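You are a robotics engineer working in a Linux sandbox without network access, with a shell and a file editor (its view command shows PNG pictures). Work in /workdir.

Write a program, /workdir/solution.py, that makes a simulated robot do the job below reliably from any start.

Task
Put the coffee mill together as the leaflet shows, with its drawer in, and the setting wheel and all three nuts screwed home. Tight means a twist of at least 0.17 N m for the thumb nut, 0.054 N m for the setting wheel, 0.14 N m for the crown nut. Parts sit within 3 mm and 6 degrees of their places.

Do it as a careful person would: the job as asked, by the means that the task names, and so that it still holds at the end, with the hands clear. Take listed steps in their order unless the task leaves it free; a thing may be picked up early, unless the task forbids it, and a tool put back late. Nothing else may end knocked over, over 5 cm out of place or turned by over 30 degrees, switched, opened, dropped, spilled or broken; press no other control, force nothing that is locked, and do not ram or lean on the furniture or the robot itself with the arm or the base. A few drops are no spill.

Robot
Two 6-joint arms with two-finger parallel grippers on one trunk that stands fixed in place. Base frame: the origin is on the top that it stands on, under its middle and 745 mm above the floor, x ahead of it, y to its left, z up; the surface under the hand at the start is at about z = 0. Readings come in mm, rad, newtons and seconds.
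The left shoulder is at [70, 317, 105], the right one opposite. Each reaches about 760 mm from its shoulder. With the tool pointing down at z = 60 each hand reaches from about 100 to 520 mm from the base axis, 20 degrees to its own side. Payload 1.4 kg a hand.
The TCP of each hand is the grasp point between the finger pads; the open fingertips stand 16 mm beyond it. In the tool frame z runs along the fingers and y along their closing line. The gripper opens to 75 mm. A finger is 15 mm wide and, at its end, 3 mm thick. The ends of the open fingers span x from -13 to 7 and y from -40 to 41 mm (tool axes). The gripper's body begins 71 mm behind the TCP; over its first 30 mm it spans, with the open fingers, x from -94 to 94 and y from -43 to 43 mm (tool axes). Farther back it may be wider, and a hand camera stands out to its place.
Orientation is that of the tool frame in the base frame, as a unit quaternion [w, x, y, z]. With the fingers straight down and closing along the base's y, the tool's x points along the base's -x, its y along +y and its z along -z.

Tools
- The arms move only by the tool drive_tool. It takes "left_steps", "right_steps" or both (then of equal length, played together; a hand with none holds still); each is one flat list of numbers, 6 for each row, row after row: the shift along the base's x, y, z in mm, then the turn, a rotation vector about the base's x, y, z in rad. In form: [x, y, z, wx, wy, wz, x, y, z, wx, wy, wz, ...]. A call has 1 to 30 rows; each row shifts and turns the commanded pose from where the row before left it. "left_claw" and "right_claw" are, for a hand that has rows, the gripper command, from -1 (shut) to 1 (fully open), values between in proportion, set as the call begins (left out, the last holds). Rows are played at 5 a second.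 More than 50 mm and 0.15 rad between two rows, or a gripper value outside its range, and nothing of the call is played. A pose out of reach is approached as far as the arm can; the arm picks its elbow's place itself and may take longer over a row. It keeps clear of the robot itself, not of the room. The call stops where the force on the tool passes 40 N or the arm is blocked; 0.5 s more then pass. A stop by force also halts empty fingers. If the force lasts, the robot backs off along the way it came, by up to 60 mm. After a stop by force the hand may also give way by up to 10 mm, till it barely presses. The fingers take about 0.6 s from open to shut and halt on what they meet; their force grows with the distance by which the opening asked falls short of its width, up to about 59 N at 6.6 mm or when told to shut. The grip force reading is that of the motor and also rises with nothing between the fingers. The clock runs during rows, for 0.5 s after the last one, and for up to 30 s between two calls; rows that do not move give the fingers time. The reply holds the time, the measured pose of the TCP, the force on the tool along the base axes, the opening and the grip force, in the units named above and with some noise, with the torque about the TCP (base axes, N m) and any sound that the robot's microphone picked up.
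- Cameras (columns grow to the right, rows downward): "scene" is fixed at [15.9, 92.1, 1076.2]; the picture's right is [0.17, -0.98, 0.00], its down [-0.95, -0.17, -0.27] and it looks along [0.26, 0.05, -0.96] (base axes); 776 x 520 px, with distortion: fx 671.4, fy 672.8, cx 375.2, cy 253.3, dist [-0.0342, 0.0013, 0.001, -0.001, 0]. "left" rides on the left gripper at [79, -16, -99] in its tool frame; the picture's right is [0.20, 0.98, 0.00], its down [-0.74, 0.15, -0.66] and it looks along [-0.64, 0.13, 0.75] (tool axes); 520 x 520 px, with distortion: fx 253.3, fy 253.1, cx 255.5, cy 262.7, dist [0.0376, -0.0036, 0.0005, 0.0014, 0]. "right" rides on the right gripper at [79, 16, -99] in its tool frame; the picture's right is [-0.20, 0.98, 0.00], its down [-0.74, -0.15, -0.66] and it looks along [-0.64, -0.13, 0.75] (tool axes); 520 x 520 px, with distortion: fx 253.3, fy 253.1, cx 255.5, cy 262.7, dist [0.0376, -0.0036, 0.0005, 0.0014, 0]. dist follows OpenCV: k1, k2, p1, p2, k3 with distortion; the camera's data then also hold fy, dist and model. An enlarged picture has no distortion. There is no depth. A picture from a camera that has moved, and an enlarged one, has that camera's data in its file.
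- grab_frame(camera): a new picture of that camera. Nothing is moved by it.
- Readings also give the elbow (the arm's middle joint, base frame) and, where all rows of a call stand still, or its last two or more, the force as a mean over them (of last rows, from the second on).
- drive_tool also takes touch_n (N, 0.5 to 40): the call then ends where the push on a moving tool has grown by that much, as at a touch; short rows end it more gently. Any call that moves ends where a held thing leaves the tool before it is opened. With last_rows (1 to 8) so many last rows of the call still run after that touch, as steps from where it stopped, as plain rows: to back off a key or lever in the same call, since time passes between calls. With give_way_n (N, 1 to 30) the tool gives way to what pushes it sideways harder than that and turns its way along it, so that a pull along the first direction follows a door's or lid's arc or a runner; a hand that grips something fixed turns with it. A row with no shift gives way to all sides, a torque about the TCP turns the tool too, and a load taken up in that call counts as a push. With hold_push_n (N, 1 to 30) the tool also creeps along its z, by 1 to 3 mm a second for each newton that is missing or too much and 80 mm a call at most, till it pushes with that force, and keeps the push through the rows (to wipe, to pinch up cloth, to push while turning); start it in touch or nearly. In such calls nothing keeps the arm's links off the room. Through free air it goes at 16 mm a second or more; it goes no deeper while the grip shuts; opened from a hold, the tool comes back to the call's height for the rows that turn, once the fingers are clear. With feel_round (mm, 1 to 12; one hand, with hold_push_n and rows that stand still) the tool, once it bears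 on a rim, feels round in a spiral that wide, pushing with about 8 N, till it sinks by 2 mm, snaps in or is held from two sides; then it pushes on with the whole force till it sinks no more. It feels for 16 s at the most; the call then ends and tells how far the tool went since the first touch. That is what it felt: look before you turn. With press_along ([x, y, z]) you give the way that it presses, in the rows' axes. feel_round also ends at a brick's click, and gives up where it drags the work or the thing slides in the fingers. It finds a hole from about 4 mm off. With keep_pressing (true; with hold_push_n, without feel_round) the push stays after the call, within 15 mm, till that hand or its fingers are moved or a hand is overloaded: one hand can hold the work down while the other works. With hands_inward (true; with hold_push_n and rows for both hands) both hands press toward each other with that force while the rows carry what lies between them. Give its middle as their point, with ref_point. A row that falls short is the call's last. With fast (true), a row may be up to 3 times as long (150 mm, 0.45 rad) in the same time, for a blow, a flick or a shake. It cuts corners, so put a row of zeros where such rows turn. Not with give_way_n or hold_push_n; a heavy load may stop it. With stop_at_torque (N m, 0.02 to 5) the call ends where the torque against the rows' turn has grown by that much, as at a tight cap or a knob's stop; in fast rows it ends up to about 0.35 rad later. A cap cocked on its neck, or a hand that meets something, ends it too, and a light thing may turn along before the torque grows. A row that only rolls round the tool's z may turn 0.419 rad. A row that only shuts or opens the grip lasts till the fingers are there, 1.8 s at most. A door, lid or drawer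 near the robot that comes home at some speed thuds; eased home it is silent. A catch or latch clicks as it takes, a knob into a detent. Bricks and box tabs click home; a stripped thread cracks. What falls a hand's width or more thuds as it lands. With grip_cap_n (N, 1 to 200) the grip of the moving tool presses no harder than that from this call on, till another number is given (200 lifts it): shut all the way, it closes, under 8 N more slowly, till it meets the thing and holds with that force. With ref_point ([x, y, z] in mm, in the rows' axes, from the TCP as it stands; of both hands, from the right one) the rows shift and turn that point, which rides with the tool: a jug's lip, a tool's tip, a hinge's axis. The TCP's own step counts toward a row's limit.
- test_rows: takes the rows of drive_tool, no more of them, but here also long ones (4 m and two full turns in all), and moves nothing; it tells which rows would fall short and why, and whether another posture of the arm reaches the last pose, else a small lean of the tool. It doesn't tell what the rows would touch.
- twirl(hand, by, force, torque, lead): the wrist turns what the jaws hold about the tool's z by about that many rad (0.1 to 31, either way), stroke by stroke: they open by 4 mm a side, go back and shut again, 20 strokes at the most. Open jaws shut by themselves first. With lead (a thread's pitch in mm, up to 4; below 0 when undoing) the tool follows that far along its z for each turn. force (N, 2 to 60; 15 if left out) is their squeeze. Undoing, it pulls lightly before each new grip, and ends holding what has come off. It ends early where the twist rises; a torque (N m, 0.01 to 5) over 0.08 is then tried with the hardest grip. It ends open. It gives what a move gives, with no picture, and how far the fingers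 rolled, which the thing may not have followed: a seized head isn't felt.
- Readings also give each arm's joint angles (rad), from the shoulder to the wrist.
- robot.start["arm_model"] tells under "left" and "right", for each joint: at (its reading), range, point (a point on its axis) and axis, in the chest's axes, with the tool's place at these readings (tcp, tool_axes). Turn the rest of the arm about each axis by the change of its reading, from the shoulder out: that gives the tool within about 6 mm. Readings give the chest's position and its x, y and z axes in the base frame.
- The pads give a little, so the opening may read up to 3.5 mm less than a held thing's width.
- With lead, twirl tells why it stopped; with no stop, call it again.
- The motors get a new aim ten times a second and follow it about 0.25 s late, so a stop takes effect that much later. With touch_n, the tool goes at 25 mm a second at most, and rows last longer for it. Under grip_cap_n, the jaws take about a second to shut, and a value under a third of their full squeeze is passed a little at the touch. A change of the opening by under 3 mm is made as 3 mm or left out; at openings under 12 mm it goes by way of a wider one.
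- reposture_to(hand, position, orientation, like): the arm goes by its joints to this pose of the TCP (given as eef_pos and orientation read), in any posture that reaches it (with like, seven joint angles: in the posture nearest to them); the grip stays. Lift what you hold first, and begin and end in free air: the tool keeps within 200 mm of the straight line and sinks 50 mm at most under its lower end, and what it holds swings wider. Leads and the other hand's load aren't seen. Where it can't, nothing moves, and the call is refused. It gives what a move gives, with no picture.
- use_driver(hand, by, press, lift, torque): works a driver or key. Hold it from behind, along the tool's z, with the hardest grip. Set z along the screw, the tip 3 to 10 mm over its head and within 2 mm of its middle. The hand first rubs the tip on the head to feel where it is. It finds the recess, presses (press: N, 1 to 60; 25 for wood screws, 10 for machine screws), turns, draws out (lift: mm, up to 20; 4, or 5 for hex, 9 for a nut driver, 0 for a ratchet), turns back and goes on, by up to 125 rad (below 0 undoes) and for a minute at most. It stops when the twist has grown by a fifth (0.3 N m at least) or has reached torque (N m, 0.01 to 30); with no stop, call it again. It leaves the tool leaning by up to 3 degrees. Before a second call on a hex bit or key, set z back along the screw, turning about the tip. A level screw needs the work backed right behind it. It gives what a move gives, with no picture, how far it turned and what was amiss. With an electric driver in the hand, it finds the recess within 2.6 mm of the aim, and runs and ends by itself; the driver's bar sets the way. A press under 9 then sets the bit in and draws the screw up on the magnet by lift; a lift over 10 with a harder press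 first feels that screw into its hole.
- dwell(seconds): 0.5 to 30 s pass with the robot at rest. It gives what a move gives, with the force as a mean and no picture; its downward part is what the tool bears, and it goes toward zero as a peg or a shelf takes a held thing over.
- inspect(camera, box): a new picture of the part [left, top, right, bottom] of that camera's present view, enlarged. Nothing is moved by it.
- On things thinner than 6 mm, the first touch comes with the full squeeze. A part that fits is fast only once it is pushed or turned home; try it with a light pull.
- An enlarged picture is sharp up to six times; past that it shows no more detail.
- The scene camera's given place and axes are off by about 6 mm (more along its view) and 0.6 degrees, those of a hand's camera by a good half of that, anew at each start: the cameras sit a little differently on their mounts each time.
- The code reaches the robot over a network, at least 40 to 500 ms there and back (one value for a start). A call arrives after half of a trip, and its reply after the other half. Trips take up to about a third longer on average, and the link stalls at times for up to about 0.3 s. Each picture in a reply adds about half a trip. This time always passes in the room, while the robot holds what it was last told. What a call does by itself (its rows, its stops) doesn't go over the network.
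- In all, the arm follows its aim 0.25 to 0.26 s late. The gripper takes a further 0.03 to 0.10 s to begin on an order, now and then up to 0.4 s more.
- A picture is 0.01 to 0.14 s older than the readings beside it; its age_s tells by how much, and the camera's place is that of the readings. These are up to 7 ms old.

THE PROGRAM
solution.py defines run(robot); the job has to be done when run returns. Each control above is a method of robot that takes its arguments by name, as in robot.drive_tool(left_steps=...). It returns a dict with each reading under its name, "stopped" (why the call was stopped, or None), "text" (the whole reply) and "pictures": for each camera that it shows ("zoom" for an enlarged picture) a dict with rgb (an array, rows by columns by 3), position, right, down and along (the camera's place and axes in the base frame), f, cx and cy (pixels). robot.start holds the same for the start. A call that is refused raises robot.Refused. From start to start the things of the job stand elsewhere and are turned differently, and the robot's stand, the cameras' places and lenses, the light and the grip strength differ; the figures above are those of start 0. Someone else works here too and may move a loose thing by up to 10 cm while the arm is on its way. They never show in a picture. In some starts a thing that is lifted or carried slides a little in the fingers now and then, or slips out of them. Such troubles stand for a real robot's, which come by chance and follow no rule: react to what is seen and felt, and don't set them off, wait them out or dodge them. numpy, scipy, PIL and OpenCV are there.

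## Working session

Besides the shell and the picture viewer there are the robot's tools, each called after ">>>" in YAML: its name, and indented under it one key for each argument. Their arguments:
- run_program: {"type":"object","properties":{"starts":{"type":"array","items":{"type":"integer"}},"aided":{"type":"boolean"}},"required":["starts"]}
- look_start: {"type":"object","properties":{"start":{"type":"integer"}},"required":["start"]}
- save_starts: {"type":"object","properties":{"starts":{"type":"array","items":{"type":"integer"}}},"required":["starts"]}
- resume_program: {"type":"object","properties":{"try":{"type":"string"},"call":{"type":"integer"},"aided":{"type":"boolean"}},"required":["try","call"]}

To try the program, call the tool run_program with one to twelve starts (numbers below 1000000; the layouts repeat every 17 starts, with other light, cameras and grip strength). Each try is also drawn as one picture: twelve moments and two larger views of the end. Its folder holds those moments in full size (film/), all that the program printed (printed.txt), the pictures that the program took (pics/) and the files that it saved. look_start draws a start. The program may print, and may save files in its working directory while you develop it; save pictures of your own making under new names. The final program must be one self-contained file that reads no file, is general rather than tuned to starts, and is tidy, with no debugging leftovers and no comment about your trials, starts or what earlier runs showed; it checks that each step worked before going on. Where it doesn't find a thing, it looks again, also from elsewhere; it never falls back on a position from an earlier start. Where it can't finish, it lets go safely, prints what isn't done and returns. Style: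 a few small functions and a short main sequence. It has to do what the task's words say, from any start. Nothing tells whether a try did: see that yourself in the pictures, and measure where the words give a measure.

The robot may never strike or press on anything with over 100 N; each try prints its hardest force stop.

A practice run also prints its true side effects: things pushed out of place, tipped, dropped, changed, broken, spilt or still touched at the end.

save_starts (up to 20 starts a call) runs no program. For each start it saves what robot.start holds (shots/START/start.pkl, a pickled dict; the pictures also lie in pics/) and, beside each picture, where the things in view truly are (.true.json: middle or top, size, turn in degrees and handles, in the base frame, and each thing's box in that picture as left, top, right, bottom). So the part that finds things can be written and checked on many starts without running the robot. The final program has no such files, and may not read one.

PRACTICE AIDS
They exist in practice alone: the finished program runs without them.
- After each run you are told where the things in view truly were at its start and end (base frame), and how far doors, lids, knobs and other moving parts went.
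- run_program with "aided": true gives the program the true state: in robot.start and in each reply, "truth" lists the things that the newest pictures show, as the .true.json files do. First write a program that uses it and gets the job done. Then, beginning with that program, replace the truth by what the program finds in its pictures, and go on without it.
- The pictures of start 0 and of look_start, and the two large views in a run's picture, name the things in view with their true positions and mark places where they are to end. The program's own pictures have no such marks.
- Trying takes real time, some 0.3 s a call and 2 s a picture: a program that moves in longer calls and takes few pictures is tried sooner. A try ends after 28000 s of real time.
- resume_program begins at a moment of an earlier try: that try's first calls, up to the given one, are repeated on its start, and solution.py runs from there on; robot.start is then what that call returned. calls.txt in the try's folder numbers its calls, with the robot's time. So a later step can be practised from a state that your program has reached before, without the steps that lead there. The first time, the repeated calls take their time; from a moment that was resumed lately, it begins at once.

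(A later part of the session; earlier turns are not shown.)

```bash
cd /workdir && cat runs/021_start9/out.txt | cut -c1-250
```

```text
[0 t=296] == hopper
[24 t=359] miss [1.03 0.62 0.22 0.13 0.04 0.15] 34.6 -45.25230234168368 165.3587149727358
[29 t=370]     seen (4.28,-1.21,179.0) yaw 105.1 tilt 0.5
[33 t=375]     seen (-2.54,-0.89,95.8) yaw 105.0 tilt 0.1
[36 t=378]     seen (1.30,-1.67,91.5) yaw 104.7 tilt 0.4
[39 t=381]     seen (1.81,1.03,92.6) yaw 105.0 tilt 0.2
[42 t=384]     seen (-0.46,-0.42,91.6) yaw 105.0 tilt 0.2
[45 t=387]     seen (-0.99,0.58,91.6) yaw 104.8 tilt 0.1
[48 t=390]     seen (0.07,0.04,90.8) yaw 104.8 tilt 0.1
[51 t=393]     seen (-1.18,-0.46,86.6) yaw 104.8 tilt 0.2
[54 t=395]     seen (-1.18,-0.43,86.6) yaw 104.8 tilt 0.3
[56 t=416]    >> drive_tool None the left tool went since the first touch: [-0.4, 0.4, -0.2]
[58 t=416]     seen (-1.10,-0.10,86.5) yaw 103.7 tilt 3.9
[61 t=418]     seen (-1.11,-0.05,86.4) yaw 103.7 tilt 3.9
[64 t=420]     seen (-1.10,-0.03,86.4) yaw 103.9 tilt 4.0
[67 t=423]     seen (-1.07,-0.00,86.4) yaw 103.9 tilt 4.1
[70 t=426]     seen (-1.03,-0.06,86.4) yaw 104.0 tilt 4.4
[73 t=428]     seen (-1.03,-0.07,86.4) yaw 103.9 tilt 4.3
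[76 t=431]     seen (-1.01,-0.07,86.3) yaw 103.9 tilt 4.3
[79 t=433]     seen (-1.04,-0.08,86.4) yaw 104.2 tilt 4.3
[82 t=436]     seen (-1.06,-0.09,86.3) yaw 104.2 tilt 4.4
[85 t=438]     seen (-1.02,-0.14,86.4) yaw 104.2 tilt 4.4
[88 t=441]     seen (-1.02,-0.15,86.4) yaw 104.3 tilt 4.4
[91 t=444]     seen (-1.01,-0.13,86.3) yaw 104.4 tilt 4.4
[94 t=446]     seen (-1.01,-0.12,86.2) yaw 104.5 tilt 4.2
[97 t=449]     seen (-1.01,-0.13,86.2) yaw 104.5 tilt 4.2
[100 t=451]     seen (-1.00,-0.19,86.2) yaw 104.4 tilt 4.1
[103 t=454]     seen (-0.97,-0.20,86.2) yaw 104.4 tilt 4.2
[106 t=456]     seen (-1.01,-0.18,86.2) yaw 104.3 tilt 4.2
[109 t=459]     seen (-0.98,-0.23,86.1) yaw 104.5 tilt 3.9
[112 t=462]     seen (-0.97,-0.19,86.1) yaw 104.7 tilt 3.9
[115 t=464]     seen (-0.93,-0.16,86.0) yaw 104.8 tilt 3.9
[118 t=467]     seen (-0.92,-0.13,85.9) yaw 104.6 tilt 4.0
[121 t=470]     seen (-0.89,-0.11,85.9) yaw 104.6 tilt 4.0
[124 t=472]     seen (-0.88,-0.08,85.9) yaw 104.8 tilt 4.0
[127 t=475]     seen (-0.88,-0.04,85.8) yaw 104.8 tilt 4.1
[130 t=477]     seen (-0.81,-0.03,85.8) yaw 104.7 tilt 4.1
[133 t=480]     seen (-0.78,-0.05,85.8) yaw 104.8 tilt 4.1
[134 t=483]    >> drive_tool stopped in row 1 (left hand): the force on the tool passed its limit at 40 N (the readings are from after the stop); the commanded pose is now the measured one stops so far: 1, the hardest at 40 N|stopped in row 1 (left h
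[136 t=483]     seen (-3.65,-3.23,95.4) yaw 104.5 tilt 5.2
[137 t=485]    >> drive_tool None stops so far: 1, the hardest at 40 N
[138 t=503]    >> drive_tool None the left tool went since the first touch: [-0.1, 0.4, 0.0]|stops so far: 1, the hardest at 40 N
[140 t=503]     seen (-3.68,-0.93,94.9) yaw 104.4 tilt 10.4
[141 t=506]    >> drive_tool None stops so far: 1, the hardest at 40 N
[143 t=506]     seen (-2.13,-2.71,94.9) yaw 105.1 tilt 10.6
[144 t=508]    >> drive_tool None stops so far: 1, the hardest at 40 N
[145 t=526]    >> drive_tool None the left tool went since the first touch: [-0.1, 0.4, 0.1]|stops so far: 1, the hardest at 40 N
[147 t=526]     seen (-2.26,-3.10,95.4) yaw 105.0 tilt 10.5
[148 t=528]    >> drive_tool None stops so far: 1, the hardest at 40 N
[150 t=528]     seen (-2.26,-2.97,95.2) yaw 104.6 tilt 10.6
```

```bash
cd /workdir; ls; wc -l src/*.py dev/*.py
```

```text
dev
k1.py
lay.py
mont.py
pics
runs
shots
solution.py
src
start0
tab.py
v
  155 src/a_geometry.py
   81 src/b_models.py
  185 src/c_vision.py
  221 src/d_arm.py
   64 src/e_calibration.py
   65 src/f_parts.py
  278 src/g_work.py
   30 dev/armerr.py
   73 dev/base.py
   29 dev/cal1.py
   36 dev/cal2.py
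   41 dev/cal3.py
    9 dev/calls.py
   25 dev/core.py
   30 dev/errfit.py
   50 dev/finger.py
   13 dev/fric.py
   65 dev/harness.py
   21 dev/lib.py
   47 dev/measure.py
   29 dev/param.py
   20 dev/spy.py
    6 dev/t.py
 1573 total
```

```bash
cd /workdir; cat src/a_geometry.py src/b_models.py
```

```text
"""Assembles the coffee mill in the order of its leaflet.

The arms' readings are a few degrees off, so everything is placed by sight: models of the parts are fitted to the
edges in the pictures, and the held part is steered until it lies over its place. Lengths are in mm.
"""
import cv2
import numpy as np
from scipy.linalg import block_diag
from scipy.spatial.transform import Rotation


# ---------------------------------------------------------------- poses

def turn(vector):
    """The pose that turns by a rotation vector (rad)."""
    pose = np.eye(4)
    pose[:3, :3] = cv2.Rodrigues(np.asarray(vector, float))[0]
    return pose


def at(x=0, y=0, z=0, yaw=0):
    """An upright pose; yaw in degrees."""
    pose = turn([0, 0, np.radians(yaw)])
    pose[:3, 3] = x, y, z
    return pose


def pitch(degrees):
    return turn([0, np.radians(degrees), 0])


def roll(degrees):
    return turn([np.radians(degrees), 0, 0])


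def frame(axes, origin):
    pose = at(*origin)
    pose[:3, :3] = Rotation.from_matrix(np.transpose(axes)).as_matrix()
    return pose


def pointing(x, y, z, heading=0, lean=0):
    """A tool pose with the fingers down, their tips leaning out along the heading."""
    return at(x, y, z, heading) @ pitch(180 - lean)


def inv(pose):
    return np.linalg.inv(pose)


def apply(pose, points):
    return np.asarray(points, float) @ pose[:3, :3].T + pose[:3, 3]


def nudge(pose, step):
    """Shifts a pose by step[:3] and turns it about its own origin by step[3:], both in the outer axes."""
    moved = turn(step[3:]) @ pose
    moved[:3, 3] = pose[:3, 3] + step[:3]
    return moved


def gap(start, end):
    """The step that nudges one pose onto another."""
    return np.r_[end[:3, 3] - start[:3, 3], Rotation.from_matrix(end[:3, :3] @ start[:3, :3].T).as_rotvec()]


def twist_at(axes, origin, point):
    """How a nudge along and about the axes at an origin shows as a nudge at another point."""
    return np.block([[axes, np.cross(axes.T, point - origin).T], [np.zeros((3, 3)), axes]])


def yaw_of(pose):
    return np.degrees(np.arctan2(pose[1, 0] - pose[0, 1], pose[0, 0] + pose[1, 1]))


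def heading_of(tool):
    return yaw_of(tool @ pitch(180))


def tilt_of(pose):
    return np.degrees(np.arccos(np.clip(pose[2, 2], -1, 1)))


def wrap(angle, period=360):
    return (angle + period / 2) % period - period / 2


def norm(vector):
    return np.linalg.norm(vector, axis=-1)


# ---------------------------------------------------------------- meshes

class Mesh:
    """Quads and the edges between them; each edge is (vertex, vertex, quad, quad)."""

    def __init__(self, points, quads, edges):
        self.points, self.quads, self.edges = points, quads, edges
        corners = points[quads]
        normals = np.cross(corners[:, 2] - corners[:, 0], corners[:, 3] - corners[:, 1])
        self.normals = normals / (norm(normals)[:, None] + 1e-12)
        self.sharp = (self.normals[edges[:, 2]] * self.normals[edges[:, 3]]).sum(1) < 0.8

    def __add__(self, other):
        shift = [len(self.points)] * 2 + [len(self.quads)] * 2
        return Mesh(np.vstack([self.points, other.points]), np.vstack([self.quads, other.quads + shift[0]]),
                    np.vstack([self.edges, other.edges + shift]))

    def moved(self, pose):
        return Mesh(apply(pose, self.points), self.quads, self.edges)


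def loft(rings):
    """The skin over a sequence of counterclockwise rings of points."""
    rings = np.asarray(rings, float)
    index = np.arange(rings.shape[0] * rings.shape[1]).reshape(rings.shape[:2])
    after, before = np.roll(index, -1, 1), np.roll(index, 1, 1)
    quads = np.stack([index[:-1], after[:-1], after[1:], index[1:]], -1)
    around = np.stack([index[1:-1], after[1:-1], index[:-2], index[1:-1]], -1)
    along = np.stack([index[:-1], index[1:], before[:-1], index[:-1]], -1)
    return Mesh(rings.reshape(-1, 3), quads.reshape(-1, 4), np.vstack([around.reshape(-1, 4), along.reshape(-1, 4)]))


def lathe(*profile, x=0, y=0, sides=32):
    """A solid of revolution from (radius, z) pairs that run upward on its outside."""
    angle = np.arange(sides) * 2 * np.pi / sides
    return loft([np.c_[x + r * np.cos(angle), y + r * np.sin(angle), np.full(sides, z)] for r, z in profile])


def outline(x0, x1, y0, y1, z, corner):
    """A rectangle with rounded corners as a ring of points."""
    centres = [(x1 - corner, y1 - corner), (x0 + corner, y1 - corner), (x0 + corner, y0 + corner),
               (x1 - corner, y0 + corner)]
    arc = np.radians([0, 22.5, 45, 67.5, 90] if corner else [45])
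    return np.array([(x + corner * np.cos(a + k * np.pi / 2), y + corner * np.sin(a + k * np.pi / 2), z)
                     for k, (x, y) in enumerate(centres) for a in arc])


def solid(*rings):
    """A loft that is closed at both ends."""
    first, last = (np.zeros_like(ring, float) + np.mean(ring, 0) for ring in (rings[0], rings[-1]))
    return loft([first, *rings, last])


def block(x0, x1, y0, y1, z0, z1, corner=0, bevel=0):
    """A block with rounded upright edges and a bevel round its top."""
    rings = [outline(x0, x1, y0, y1, z, corner) for z in (z0, z1 - bevel)]
    if bevel:
        rings.append(outline(x0 + bevel, x1 - bevel, y0 + bevel, y1 - bevel, z1, corner))
    return solid(*rings)


def hole(radius, z, x=0, y=0, sides=24):
    """The mouth of a hole in an upward face."""
    return lathe((radius + 0.05, z + 0.02), (radius, z + 0.02), (radius, z), x=x, y=y, sides=sides)


# ---------------------------------------------------------------- the parts, each with its origin on its axis, at its foot

def tube(inner, outer, height, sides=32):
    return lathe((inner, 0), (outer, 0), (outer, height), (inner, height), (inner, 0), (outer, 0), sides=sides)


def stud(x):
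    return lathe((3, 61), (3, 62), (2.95, 136.5), (2, 137.5), (0, 137.5), x=x, sides=16)


MESHES = {
    "box": block(-72, 72, -85, 68, 0, 10, bevel=3) + block(-65.8, 65.8, -63.8, 63.8, 52, 62, 4)
    + block(-60.8, -41.5, -60, 60, 10, 52) + block(41.5, 60.8, -60, 60, 10, 52) + block(-41.5, 41.5, 50, 59, 10, 52)
    + hole(19, 62, sides=32) + stud(-50) + stud(50),
    "drawer": block(-45.8, 45.8, -5.8, 0, 0.3, 40.5) + block(-39.8, -36, 0, 98, 0, 35) + block(36, 39.8, 0, 98, 0, 35)
    + block(-37, 37, 97.5, 101.5, 0, 34.5) + block(-36, 36, 0, 97.5, 0, 3)
    + lathe((4, -1), (4, 0), (4, 6.5), (7.5, 7.5), (9, 16.5), (6, 20.4), (0, 20.4), sides=20).moved(
        at(0, -5.8, 21.5) @ roll(90)),
    "seat": block(-60.8, 60.8, -30.8, 30.8, 0, 5, 5.5) + lathe((31, 4), (31, 5), (31, 8), (26.6, 8), (26.6, 5), (0, 5))
    + hole(3.75, 5, -50) + hole(3.75, 5, 50) + hole(4.5, 5) + hole(4.5, 5, 0, -12.5) + hole(4.5, 5, 0, 12.5),
    "ring": lathe((16.5, 0), (26, 0), (26, 19), (25, 20), (20.5, 20), (16.5, 0), (26, 0)),
    "spindle": lathe((0, 0), (15, 0), (8, 19), (4.95, 19), (4.95, 71.5), (0, 71.5), sides=24)
    + block(-3.5, 3.5, -3.5, 3.5, 71.5, 81) + lathe((2.9, 80), (2.9, 81), (2.9, 92), (2, 93), (0, 93), sides=16),
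    "hopper": lathe((26.6, 0), (30.2, 0), (30.2, 9), (41.5, 32), (38.2, 32), (26.6, 9), (21, 9), (21, 6), (26.6, 6),
                    (26.6, 0), (30.2, 0), sides=40),
    "pillar": tube(3.5, 7, 50.7, 24),
    "bridge": block(-60.8, 60.8, -9.8, 9.8, 0, 6, 4.4) + hole(3.7, 6, -50) + hole(3.7, 6, 50) + hole(5.6, 6),
    "nut": lathe((3.3, 0), (8, 0), (8, 3), (12.5, 3), (12.5, 12), (3.3, 12), (3.3, 0), (8, 0)),
    "washer": tube(5.5, 11, 4),
    "wheel": tube(5.4, 17, 10),
    "crank": block(-9.9, 9.9, -9.9, 9.9, 0, 8.8, 3.8) + block(9, 85, -5.5, 5.5, 0, 4.9) + block(-30, -9, -5.5, 5.5, 0, 4.9)
    + hole(5.6, 8.8, sides=4).moved(at(yaw=45)) + lathe((0, 0), (12, 0), (12, 11), (9, 14), (0, 14), x=-35.7)
    + lathe((7, 4), (7, 4.9), (12, 20), (12.1, 29.8), (7, 36), (0, 36), x=76.2, sides=24),
    "crown": lathe((0, 0), (7.5, 0), (7.5, 3), (11, 3), (11, 12), (9.3, 12), (8.5, 14), (6.8, 15.6), (4, 16.7), (0, 17)),
    "board": block(-120, 120, -135, 135, 0, 8, bevel=1.5),
}

# Sections of a finger: z in the tool frame, its span along x, and its faces' distances from the opening.
FINGER = [(-55, -64.2, 9.3, 3.4, 22.8), (-40, -54.7, 9.2, 2.5, 16.9), (-22, -37.2, 9.1, 1.05, 9.4),
          (-8, -24.8, 8.2, 0.2, 5.2), (4, -13.7, 7.9, -0.45, 3.6), (14.5, -4.1, 7.3, -0.4, 1.7), (16, -2.4, 4.7, 0.1, 1.7)]
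PALM = block(-90, 11, -60, 60, -78, -55) + lathe((0, -170), (30, -170), (30, -78), (0, -78), x=-44, sides=12)
TRUNK = lathe((0, 0), (50, 0), (50, 60), (30, 60), (30, 900), (0, 900), sides=12)


def fingers(opening):
    first, second = (solid(*[outline(back, front, *sorted(side * (opening / 2 + np.array(faces))), z, 0)
                             for z, back, front, *faces in FINGER]) for side in (1, -1))
    return first + second


def hand_points(opening):
    """Points on the side of the hand that faces the work: its fingers, its body and its camera."""
    body = [(x, y, -71) for x in range(-94, 40, 22) for y in (-44, -22, 0, 22, 44)]
    camera = [(x, y, z) for x, z in ((55, -80), (75, -75), (95, -88), (110, -110)) for y in (-35, -12, 12, 35)]
    return np.vstack([fingers(opening).points, body, camera])


class Relief:
    """How high things stand on the table, each widened by a margin."""

    CELL, CELLS = 3, 640

    def __init__(self, meshes, margin):
        quads = np.vstack([mesh.points[mesh.quads] for mesh in meshes])
        heights = np.zeros((self.CELLS, self.CELLS), np.float32)
        for quad in quads[np.argsort(quads[..., 2].max(1))]:
            cv2.fillConvexPoly(heights, self.cells(quad), quad[:, 2].max())
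        size = 2 * round(margin / self.CELL) + 1
        self.heights = cv2.dilate(heights, cv2.getStructuringElement(cv2.MORPH_ELLIPSE, (size, size)))

    def cells(self, points):
        return np.clip(np.rint(points[:, :2] / self.CELL + self.CELLS / 2), 0, self.CELLS - 1).astype(np.int32)

    def under(self, points):
        return self.heights[tuple(self.cells(points).T[::-1])]

    def depth(self, points):
        """How deep the deepest of the points lies in the things."""
        return (self.under(points) - points[:, 2]).max()
```

```bash
cd /workdir; cat src/c_vision.py src/d_arm.py
```

```text
# ---------------------------------------------------------------- fitting models to pictures

class View:
    """An undistorted picture, with the pose of its camera."""

    def __init__(self, picture, pose):
        self.rgb, self.pose = picture["rgb"], pose
        self.f, self.centre = picture["f"], np.array([picture["cx"], picture["cy"]])
        self.size = np.array(self.rgb.shape[1::-1])
        self.smooth = cv2.GaussianBlur(np.log(self.rgb.astype(np.float32) + 30), (0, 0), 0.9)
        self.maps = {}

    def pixels(self, points):
        local = apply(inv(self.pose), points)
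        return self.f * local[..., :2] / np.maximum(local[..., 2:], 1e-3) + self.centre

    def holds(self, pixels, margin=3):
        return ((pixels > margin) & (pixels < self.size - 1 - margin)).all(-1)

    def on_plane(self, pixels, z):
        rays = np.insert((pixels - self.centre) / self.f, 2, 1, axis=-1) @ self.pose[:3, :3].T
        return self.pose[:3, 3] + rays * (z - self.pose[2, 3]) / rays[..., 2:]

    def hidden(self, points, meshes):
        """Which of the points lie behind a face of the meshes."""
        eye = self.pose[:3, 3]
        rays = (points - eye) * (1 - 0.7 / norm(points - eye))[:, None]
        hidden = np.zeros(len(points), bool)
        pixels = self.pixels(points)
        for mesh in meshes:
            corners = self.pixels(mesh.points)
            near = np.flatnonzero(~hidden & (pixels >= corners.min(0)).all(1) & (pixels <= corners.max(0)).all(1))
            if not len(near):
                continue
            depth = ((mesh.points[mesh.quads[:, 0]] - eye) * mesh.normals).sum(1)
            quads = mesh.points[mesh.quads[depth < 0]] - eye
            sides = np.cross(quads, np.roll(quads, -1, 1))
            behind = rays[near] @ mesh.normals[depth < 0].T < depth[depth < 0]
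            for k in range(4):
                behind &= rays[near] @ sides[:, k].T <= 1e-6
            hidden[near] = behind.any(1)
        return hidden

    def contour(self, mesh, others=(), spacing=5):
        """Points along the visible edges of a mesh, and the edges' directions."""
        eye = self.pose[:3, 3]
        front = ((mesh.points[mesh.quads[:, 0]] - eye) * mesh.normals).sum(1) < 0
        left, right = front[mesh.edges[:, 2]], front[mesh.edges[:, 3]]
        edges = mesh.edges[(left != right) | (mesh.sharp & left)]
        start, run = mesh.points[edges[:, 0]], mesh.points[edges[:, 1]] - mesh.points[edges[:, 0]]
        middle = start + run / 2 - eye
        lengths = self.f * norm(np.cross(run, middle)) / norm(middle) ** 2 / spacing
        ends = np.cumsum(lengths)
        marks = np.arange(0.5, min(ends[-1], 9000))
        edge = np.searchsorted(ends, marks)
        points = start[edge] + run[edge] * (1 - (ends[edge] - marks) / lengths[edge])[:, None]
        keep = self.holds(self.pixels(points))
        keep[keep] = ~self.hidden(points[keep], [mesh, *others])
        return points[keep], (run[edge] / norm(run[edge])[:, None])[keep]

    def normals(self, points, directions):
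        along = self.pixels(points + 0.05 * directions) - self.pixels(points)
        return along[..., ::-1] * [-1, 1] / (norm(along)[..., None] + 1e-12)

    def edges_across(self, pixels, normals, reach):
        """Offsets and strengths (0 to 1) of the clearest edges along each normal."""
        steps = np.arange(-reach - 2, reach + 3)
        lines = pixels[:, None] + steps[:, None] * normals[:, None]
        profile = sum(cv2.remap(self.smooth, (lines + side * normals[:, None, ::-1] * [1, -1]).astype(np.float32),
                                None, cv2.INTER_LINEAR, borderMode=cv2.BORDER_REPLICATE) for side in (-2, 0, 2)) / 3
        slope = norm(profile[:, 2:] - profile[:, :-2])
        before, here, after = slope[:, :-2], slope[:, 1:-1], slope[:, 2:]
        offsets = steps[2:-2] + 0.5 * (after - before) / np.maximum(2 * here - before - after, 1e-6)
        peaks = np.where((here >= before) & (here > after), here, 0)
        best = np.argsort(-peaks, 1)[:, :4]
        peaks = np.take_along_axis(peaks, best, 1)
        strength = peaks ** 2 / (peaks ** 2 + 0.06 ** 2) * np.sqrt(peaks / (peaks[:, :1] + 1e-9))
        return np.clip(np.take_along_axis(offsets, best, 1), -reach - 1, reach + 1), strength

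    def edge_maps(self, blur):
        """For eight directions, how near each pixel is to an edge of that direction, less what clutter would give."""
        if blur not in self.maps:
            image = cv2.GaussianBlur(self.smooth, (0, 0), 0.8)
            dx, dy = (cv2.Sobel(image, cv2.CV_32F, *order) for order in ((1, 0), (0, 1)))
            channel = np.argmax(dx * dx + dy * dy, 2)[..., None]
            dx, dy = (np.take_along_axis(d, channel, 2)[..., 0] for d in (dx, dy))
            edges = cv2.Canny((dx * 1000).astype(np.int16), (dy * 1000).astype(np.int16), 70, 150, L2gradient=True) > 0
            angle = np.degrees(np.arctan2(dy, dx))
            maps = []
            for k in range(8):
                off = ~(edges & (abs(wrap(angle - 22.5 * k, 180)) < 22))
                near = np.exp(-0.5 * (np.minimum(cv2.distanceTransform(off.astype(np.uint8), cv2.DIST_L2, 3), 99)
                                      / blur) ** 2)
                maps.append(near - 0.7 * cv2.blur(near, (int(10 * blur), int(10 * blur))))
            self.maps[blur] = np.array(maps)
        return self.maps[blur]

    def match(self, points, directions, shifts, blur):
        """How well a contour lies on the picture's edges when shifted by each of the shifts."""
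        normals = self.normals(points, directions)
        bins = np.round(np.degrees(np.arctan2(normals[:, 1], normals[:, 0])) / 22.5).astype(int) % 8
        to_local = self.pose[:3, :3].astype(np.float32)
        local = ((points - self.pose[:3, 3]) @ to_local)[None] + (shifts @ to_local)[:, None]
        pixels = np.rint(self.f * local[..., :2] / np.maximum(local[..., 2:], 1) + self.centre).astype(int)
        u, v = np.moveaxis(np.clip(pixels, 0, self.size - 1), -1, 0)
        return (self.edge_maps(blur)[bins, v, u] * self.holds(pixels)).sum(1)


def edge_terms(view, mesh, others, reach):
    """Contour points, how their pixel offsets depend on their shifts, and the edges near them."""
    points, directions = view.contour(mesh, others)
    if not len(points):
        return points, points, np.zeros((0, 4)), np.zeros((0, 4))
    pixels, normals = view.pixels(points), view.normals(points, directions)
    depth = apply(inv(view.pose), points)[:, 2:]
    pull = np.c_[normals * view.f, -(normals * (pixels - view.centre)).sum(1)] / depth @ view.pose[:3, :3].T
    return points, pull, *view.edges_across(pixels, normals, reach)


def settle_edges(slopes, offsets, strengths, stiffness, rest, widths):
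    """The step that brings the contour points onto edges, held by a spring toward the step `rest`."""
    step = np.zeros(slopes.shape[1])
    for width in widths:
        misses = offsets - (slopes @ step)[:, None]
        weights = strengths * np.exp(-0.5 * (misses / width) ** 2)
        weights /= (weights.sum(1, keepdims=True) + 0.15) * 8 * width ** 2
        firmness = slopes.T @ (slopes * weights.sum(1)[:, None]) + stiffness
        step = np.linalg.solve(firmness, slopes.T @ (weights * offsets).sum(1) + stiffness @ rest)
    support = (strengths * (abs(offsets - (slopes @ step)[:, None]) < 1.6)).max(1)
    return step, support, firmness


class Guess:
    """A mesh at a pose that may be off by `slack` along and about the axes (mm, degrees).

    A fit refines the pose and sets `support`, the share of the visible contour that lies on edges, `seen`, the number
    of contour points, and `firmness`, the inverse of the pose's covariance.
    """

    def __init__(self, mesh, pose, slack, axes=np.eye(3)):
        self.mesh, self.pose, self.first = mesh, pose, pose
        turned = np.kron(np.eye(2), axes)
        self.stiffness = turned @ np.diag(1 / np.r_[slack[:3], np.radians(slack[3:])] ** 2) @ turned.T
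        self.support, self.seen, self.firmness = 0.0, 0, self.stiffness


def fit(views, guesses, others=(), reaches=(12, 5, 3)):
    """Fits meshes to the edges in pictures, and returns the first. Further views move a little to agree with the first."""
    eyes = [Guess(None, view.pose, [1e-3] * 6 if view is views[0] else [2, 2, 2, 0.3, 0.3, 0.3]) for view in views]
    unknowns = guesses + eyes
    for reach in reaches:
        placed, terms = [guess.mesh.moved(guess.pose) for guess in guesses], []
        for eye, view in enumerate(views, len(guesses)):
            for index, mesh in enumerate(placed):
                points, pull, *edges = edge_terms(view, mesh, [*others, *placed[:index], *placed[index + 1:]], reach)
                slopes = np.zeros((len(points), len(unknowns), 6))
                for column, sign in ((index, 1), (eye, -1)):
                    slopes[:, column] = sign * np.c_[pull, np.cross(points - unknowns[column].pose[:3, 3], pull)]
                terms.append((np.full(len(points), index), slopes.reshape(len(points), 6 * len(unknowns)), *edges))
        owners, *terms = map(np.concatenate, zip(*terms))
        step, support, firmness = settle_edges(
            *terms, block_diag(*[guess.stiffness for guess in unknowns]),
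            np.concatenate([gap(guess.pose, guess.first) for guess in unknowns]),
            np.geomspace(reach / 2, max(reach / 6, 0.8), 8))
        for index, guess in enumerate(unknowns):
            own = slice(6 * index, 6 * index + 6)
            guess.pose, guess.firmness, guess.seen = nudge(guess.pose, step[own]), firmness[own, own], sum(owners == index)
            guess.support = support[owners == index].sum() / max(guess.seen, 15)
        for view, eye in zip(views, eyes):
            view.pose = eye.pose
    return guesses[0]


def slide(view, mesh, pose, reach, others=(), axes=None):
    """Shifts a mesh by up to `reach`, across the view or along two axes, to where its contour fits best."""
    pixel = norm(pose[:3, 3] - view.pose[:3, 3]) / view.f
    stride = max(2, reach / pixel / 40)
    steps = np.arange(-reach, reach, stride * pixel)
    shifts = np.stack(np.meshgrid(steps, steps), -1).reshape(-1, 2) @ (view.pose if axes is None else axes)[:3, :2].T
    points, directions = view.contour(mesh.moved(pose), others, spacing=9)
    if len(points) < 8:
        return pose
    return at(*shifts[view.match(points, directions, shifts, 3 if stride < 4 else 5).argmax()]) @ pose


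# ---------------------------------------------------------------- the robot

JOINTS = [0, 1, 3, 4, 5, 6]
DOWN = (0, 0, -1)
FULL_OPENING = 75
# A joint rests short of its aim by its friction. Backing each joint off by this much and coming back always leaves
# it short on the same side, so that small corrections are followed.
BACK_OFF = np.radians([1.0, 1.5, 1.5, 1.6, 1.5, 1.5])


class Trouble(Exception):
    """A step didn't work."""


class Link:
    """The robot with its latest readings."""

    def __init__(self, robot):
        self.robot, self.readings = robot, robot.start

    def drive(self, **arguments):
        self.readings = self.robot.drive_tool(**arguments)
        return self.readings["stopped"]


class Arm:
    """An arm's kinematics and moves. Poses and joints are the true ones, as far as `offsets` and `base` tell."""

    def __init__(self, link, side):
        self.link, self.side = link, side
        model, chest = link.readings["arm_model"][side], np.array(link.readings["chest position"])
        self.rest, self.limits, points, axes = (np.array(model[key])[JOINTS] for key in ("at", "range", "point", "axis"))
        self.foot = points[0, :2] + chest[:2]
        lift = chest - [*self.foot, 0]
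        self.points, self.axes = points + lift, axes / norm(axes)[:, None]
        self.tool = frame(model["tool_axes"], model["tcp"] + lift)
        self.offsets, self.base = np.zeros(6), at(*self.foot)

    def reading(self, name):
        return np.array(self.link.readings[f"{self.side}_{name}"])

    def forward(self, joints, base=None):
        """The tool's pose and how it moves with each joint."""
        pose, axes, points = self.base if base is None else base, [], []
        for axis, point, angle in zip(self.axes, self.points, joints - self.rest):
            axes.append(pose[:3, :3] @ axis)
            points.append(apply(pose, point))
            step = turn(axis * angle)
            step[:3, 3] = point - step[:3, :3] @ point
            pose = pose @ step
        pose = pose @ self.tool
        return pose, np.vstack([np.cross(axes, pose[:3, 3] - points).T, np.transpose(axes)])

    def solve(self, pose, joints=None, margin=0.03):
        """The joints that give a pose and keep a margin from their limits, or None."""
        if joints is None:
            bearing = self.bearing(pose)
            swing, spin = self.axes[0, 2] * np.radians([bearing, wrap(bearing - heading_of(pose))])
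            joints = np.array([swing, 0.3, 1.5, 1.2, 1.57, spin])
        weights = np.array([1, 1, 1, 200, 200, 200])
        for _ in range(30):
            reached, slopes = self.forward(joints)
            miss, slopes = gap(reached, pose) * weights, slopes * weights[:, None]
            if abs(miss).max() < 0.02:
                room = np.minimum(joints - self.offsets - self.limits[:, 0], self.limits[:, 1] - joints + self.offsets)
                return joints if room.min() > margin and joints[2] > 0.25 else None
            step = np.linalg.solve(slopes.T @ slopes + 20 * np.eye(6), slopes.T @ miss)
            joints = joints + step * min(1, 0.5 / abs(step).max())
        return None

    def bearing(self, pose):
        return np.degrees(np.arctan2(*(pose[:2, 3] - self.foot)[::-1]))

    def distance(self, pose):
        return norm(pose[:2, 3] - self.foot)

    def spin(self, pose):
        return abs(wrap(heading_of(pose) - self.bearing(pose)))

    def reaches(self, *poses):
        return all(self.spin(pose) < 95 and 140 < self.distance(pose) < 620 and self.solve(pose, margin=0.06) is not None
                   for pose in poses)

    def joints(self):
        pose = at(*self.reading("eef_pos"))
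        pose[:3, :3] = Rotation.from_quat(np.roll(self.reading("orientation"), -1)).as_matrix()
        rough = self.reading("joint angles")[JOINTS]
        reached, slopes = self.forward(rough, at(*self.foot))
        slopes, miss = np.vstack([slopes[:3] / 0.1, np.eye(6) / 0.001]), np.r_[gap(reached, pose)[:3] / 0.1, np.zeros(6)]
        return rough + np.linalg.lstsq(slopes, miss, rcond=None)[0] + self.offsets

    def pose(self):
        return self.forward(self.joints())[0]

    def as_read(self, joints):
        return self.forward(joints - self.offsets, at(*self.foot))[0]

    def opening(self):
        return float(self.reading("grip_width"))

    def follow(self, waypoints, stride=45, fast=False, opening=None, **options):
        """Goes through joint waypoints. Returns why it was stopped, or None."""
        joints = self.joints()
        poses, most = [self.as_read(joints)], 0.42 if fast else 0.14
        for waypoint in waypoints:
            for count in range(1, 200):
                leg = [self.as_read(between) for between in np.linspace(joints, waypoint, count + 1)]
                rows = np.array([gap(*pair) for pair in zip(leg, leg[1:])])
                if norm(rows[:, :3]).max() <= stride and norm(rows[:, 3:]).max() <= most:
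                    break
            poses, joints = poses + leg[1:], waypoint
        rows = np.array([gap(*pair) for pair in zip(poses, poses[1:])])
        if opening is not None:
            options[f"{self.side}_claw"] = float(np.clip(2 * opening / FULL_OPENING - 1, -1, 1))
        if fast:
            options["fast"] = True
        for first in range(0, len(rows), 30):
            if stopped := self.link.drive(**{f"{self.side}_steps": rows[first:first + 30].ravel().tolist()}, **options):
                return stopped
            if norm(self.reading("eef_pos") - poses[min(first + 30, len(rows))][:3, 3]) > 35:
                return "it fell short"
        return None

    def path(self, *poses):
        """The joint waypoints of poses that follow on one another."""
        waypoints = [self.joints()]
        for pose in poses:
            waypoints.append(self.solve(pose, waypoints[-1], margin=-0.02))
            if waypoints[-1] is None:
                raise Trouble(f"the {self.side} hand doesn't reach")
        return waypoints[1:]

    def backed_off(self, joints, way=DOWN):
        """Waypoints that come onto the joints as they would when the tool goes a way."""
        rates = np.linalg.solve(self.forward(joints)[1], np.r_[way, 0, 0, 0])
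        back = np.clip(joints + np.where(rates > 3e-4, -1, 1) * BACK_OFF, *(self.limits.T + self.offsets))
        return [back, back, joints]

    def aim(self, pose, way=DOWN, **options):
        """A small, exact move."""
        return self.follow(self.backed_off(self.path(pose)[0], way), **options)

    def glide(self, pose, **options):
        """Goes straight to a pose."""
        start = self.pose()
        step = gap(start, pose)
        count = int(max(norm(step[:3]) / 20, norm(step[3:]) / 0.14)) + 1
        return self.follow(self.path(*[nudge(start, step * (k + 1) / count) for k in range(count)]), **options)

    def shift(self, x=0, y=0, z=0, **options):
        return self.glide(at(x, y, z) @ self.pose(), **options)

    def raised(self, joints, lift):
        """The joints for the tool lifted by so much; it leans and draws in where it has to."""
        pose = self.forward(joints)[0]
        outward = at(yaw=self.bearing(pose))[:3, :3]
        for lean in range(0, 45, 3):
            inward = min(lean / 30, 1) * (np.clip(self.distance(pose), 150, 440) - self.distance(pose))
            lifted = nudge(pose, np.r_[outward @ [inward, 0, lift], outward @ [0, np.radians(-lean), 0]])
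            if (found := self.solve(lifted, joints, margin=0.05)) is not None:
                return found
        return joints

    def travel(self, pose, relief, load=np.zeros((0, 3)), way=DOWN, **options):
        """Goes to a pose, as low as the things in the way allow; load holds the points of a held part."""
        start, end = self.joints(), self.solve(pose, margin=0.0)
        if end is None:
            raise Trouble(f"the {self.side} hand doesn't reach")
        steps = np.linspace(start, end, int(abs((end - start) * [14, 10, 10, 6, 6, 5]).max()) + 2)
        outline, poses = np.vstack([hand_points(self.opening()), load]), [self.forward(joints)[0] for joints in steps]
        heights = np.array([pose[2, 3] + max(relief.depth(apply(pose, outline)) + 25, 0) for pose in poses])
        for order in (heights, heights[::-1]):
            order[1:] = np.maximum(order[1:], order[:-1])
        waypoints = [self.raised(joints, height - pose[2, 3]) for joints, pose, height in zip(steps, poses, heights)]
        if stopped := self.follow(waypoints + self.backed_off(end, way), **options):
            raise Trouble(f"the {self.side} hand was stopped: {stopped}")

    def grip(self, opening, **options):
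        self.follow([self.joints()], opening=opening, **options)
        return self.opening()

    def meshes(self):
        pose = self.pose()
        return [fingers(self.opening()).moved(pose), PALM.moved(pose)]


class Camera:
    """A camera on an arm, or a fixed one. `mount` corrects its given pose."""

    def __init__(self, link, name, arm=None):
        self.link, self.name, self.arm = link, name, arm
        self.picture = link.readings["pictures"][name]
        self.given = inv(self.carrier()) @ self.pose_of(self.picture)
        self.mount = np.eye(4)

    @staticmethod
    def pose_of(picture):
        return frame([picture[axis] for axis in ("right", "down", "along")], picture["position"])

    def carrier(self):
        return self.arm.pose() if self.arm else np.eye(4)

    def pose(self):
        return self.carrier() @ self.given @ self.mount

    def look(self, points=None, margin=10):
        """An enlarged picture of the points and so many mm round them, or of the whole view."""
        size = np.array(self.picture["rgb"].shape[1::-1])
        middle, half = size / 2, size / 2
        if points is not None:
            local = apply(inv(self.pose()), points)
            local[:, 2] = np.maximum(local[:, 2], 20)
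            pixels = self.picture["f"] * local[:, :2] / local[:, 2:] + [self.picture["cx"], self.picture["cy"]]
            low, high = np.clip([pixels.min(0), pixels.max(0)], 0, size)
            needed = (high - low) / 2 + margin * self.picture["f"] / local[:, 2].mean()
            half = half * np.clip((needed / half).max(), 1 / 6, 1)
            middle = np.clip((low + high) / 2, half, size - half)
        picture = self.link.robot.inspect(camera=self.name, box=[*map(float, middle - half), *map(float, middle + half)])
        return View(picture["pictures"]["zoom"], self.pose())
```

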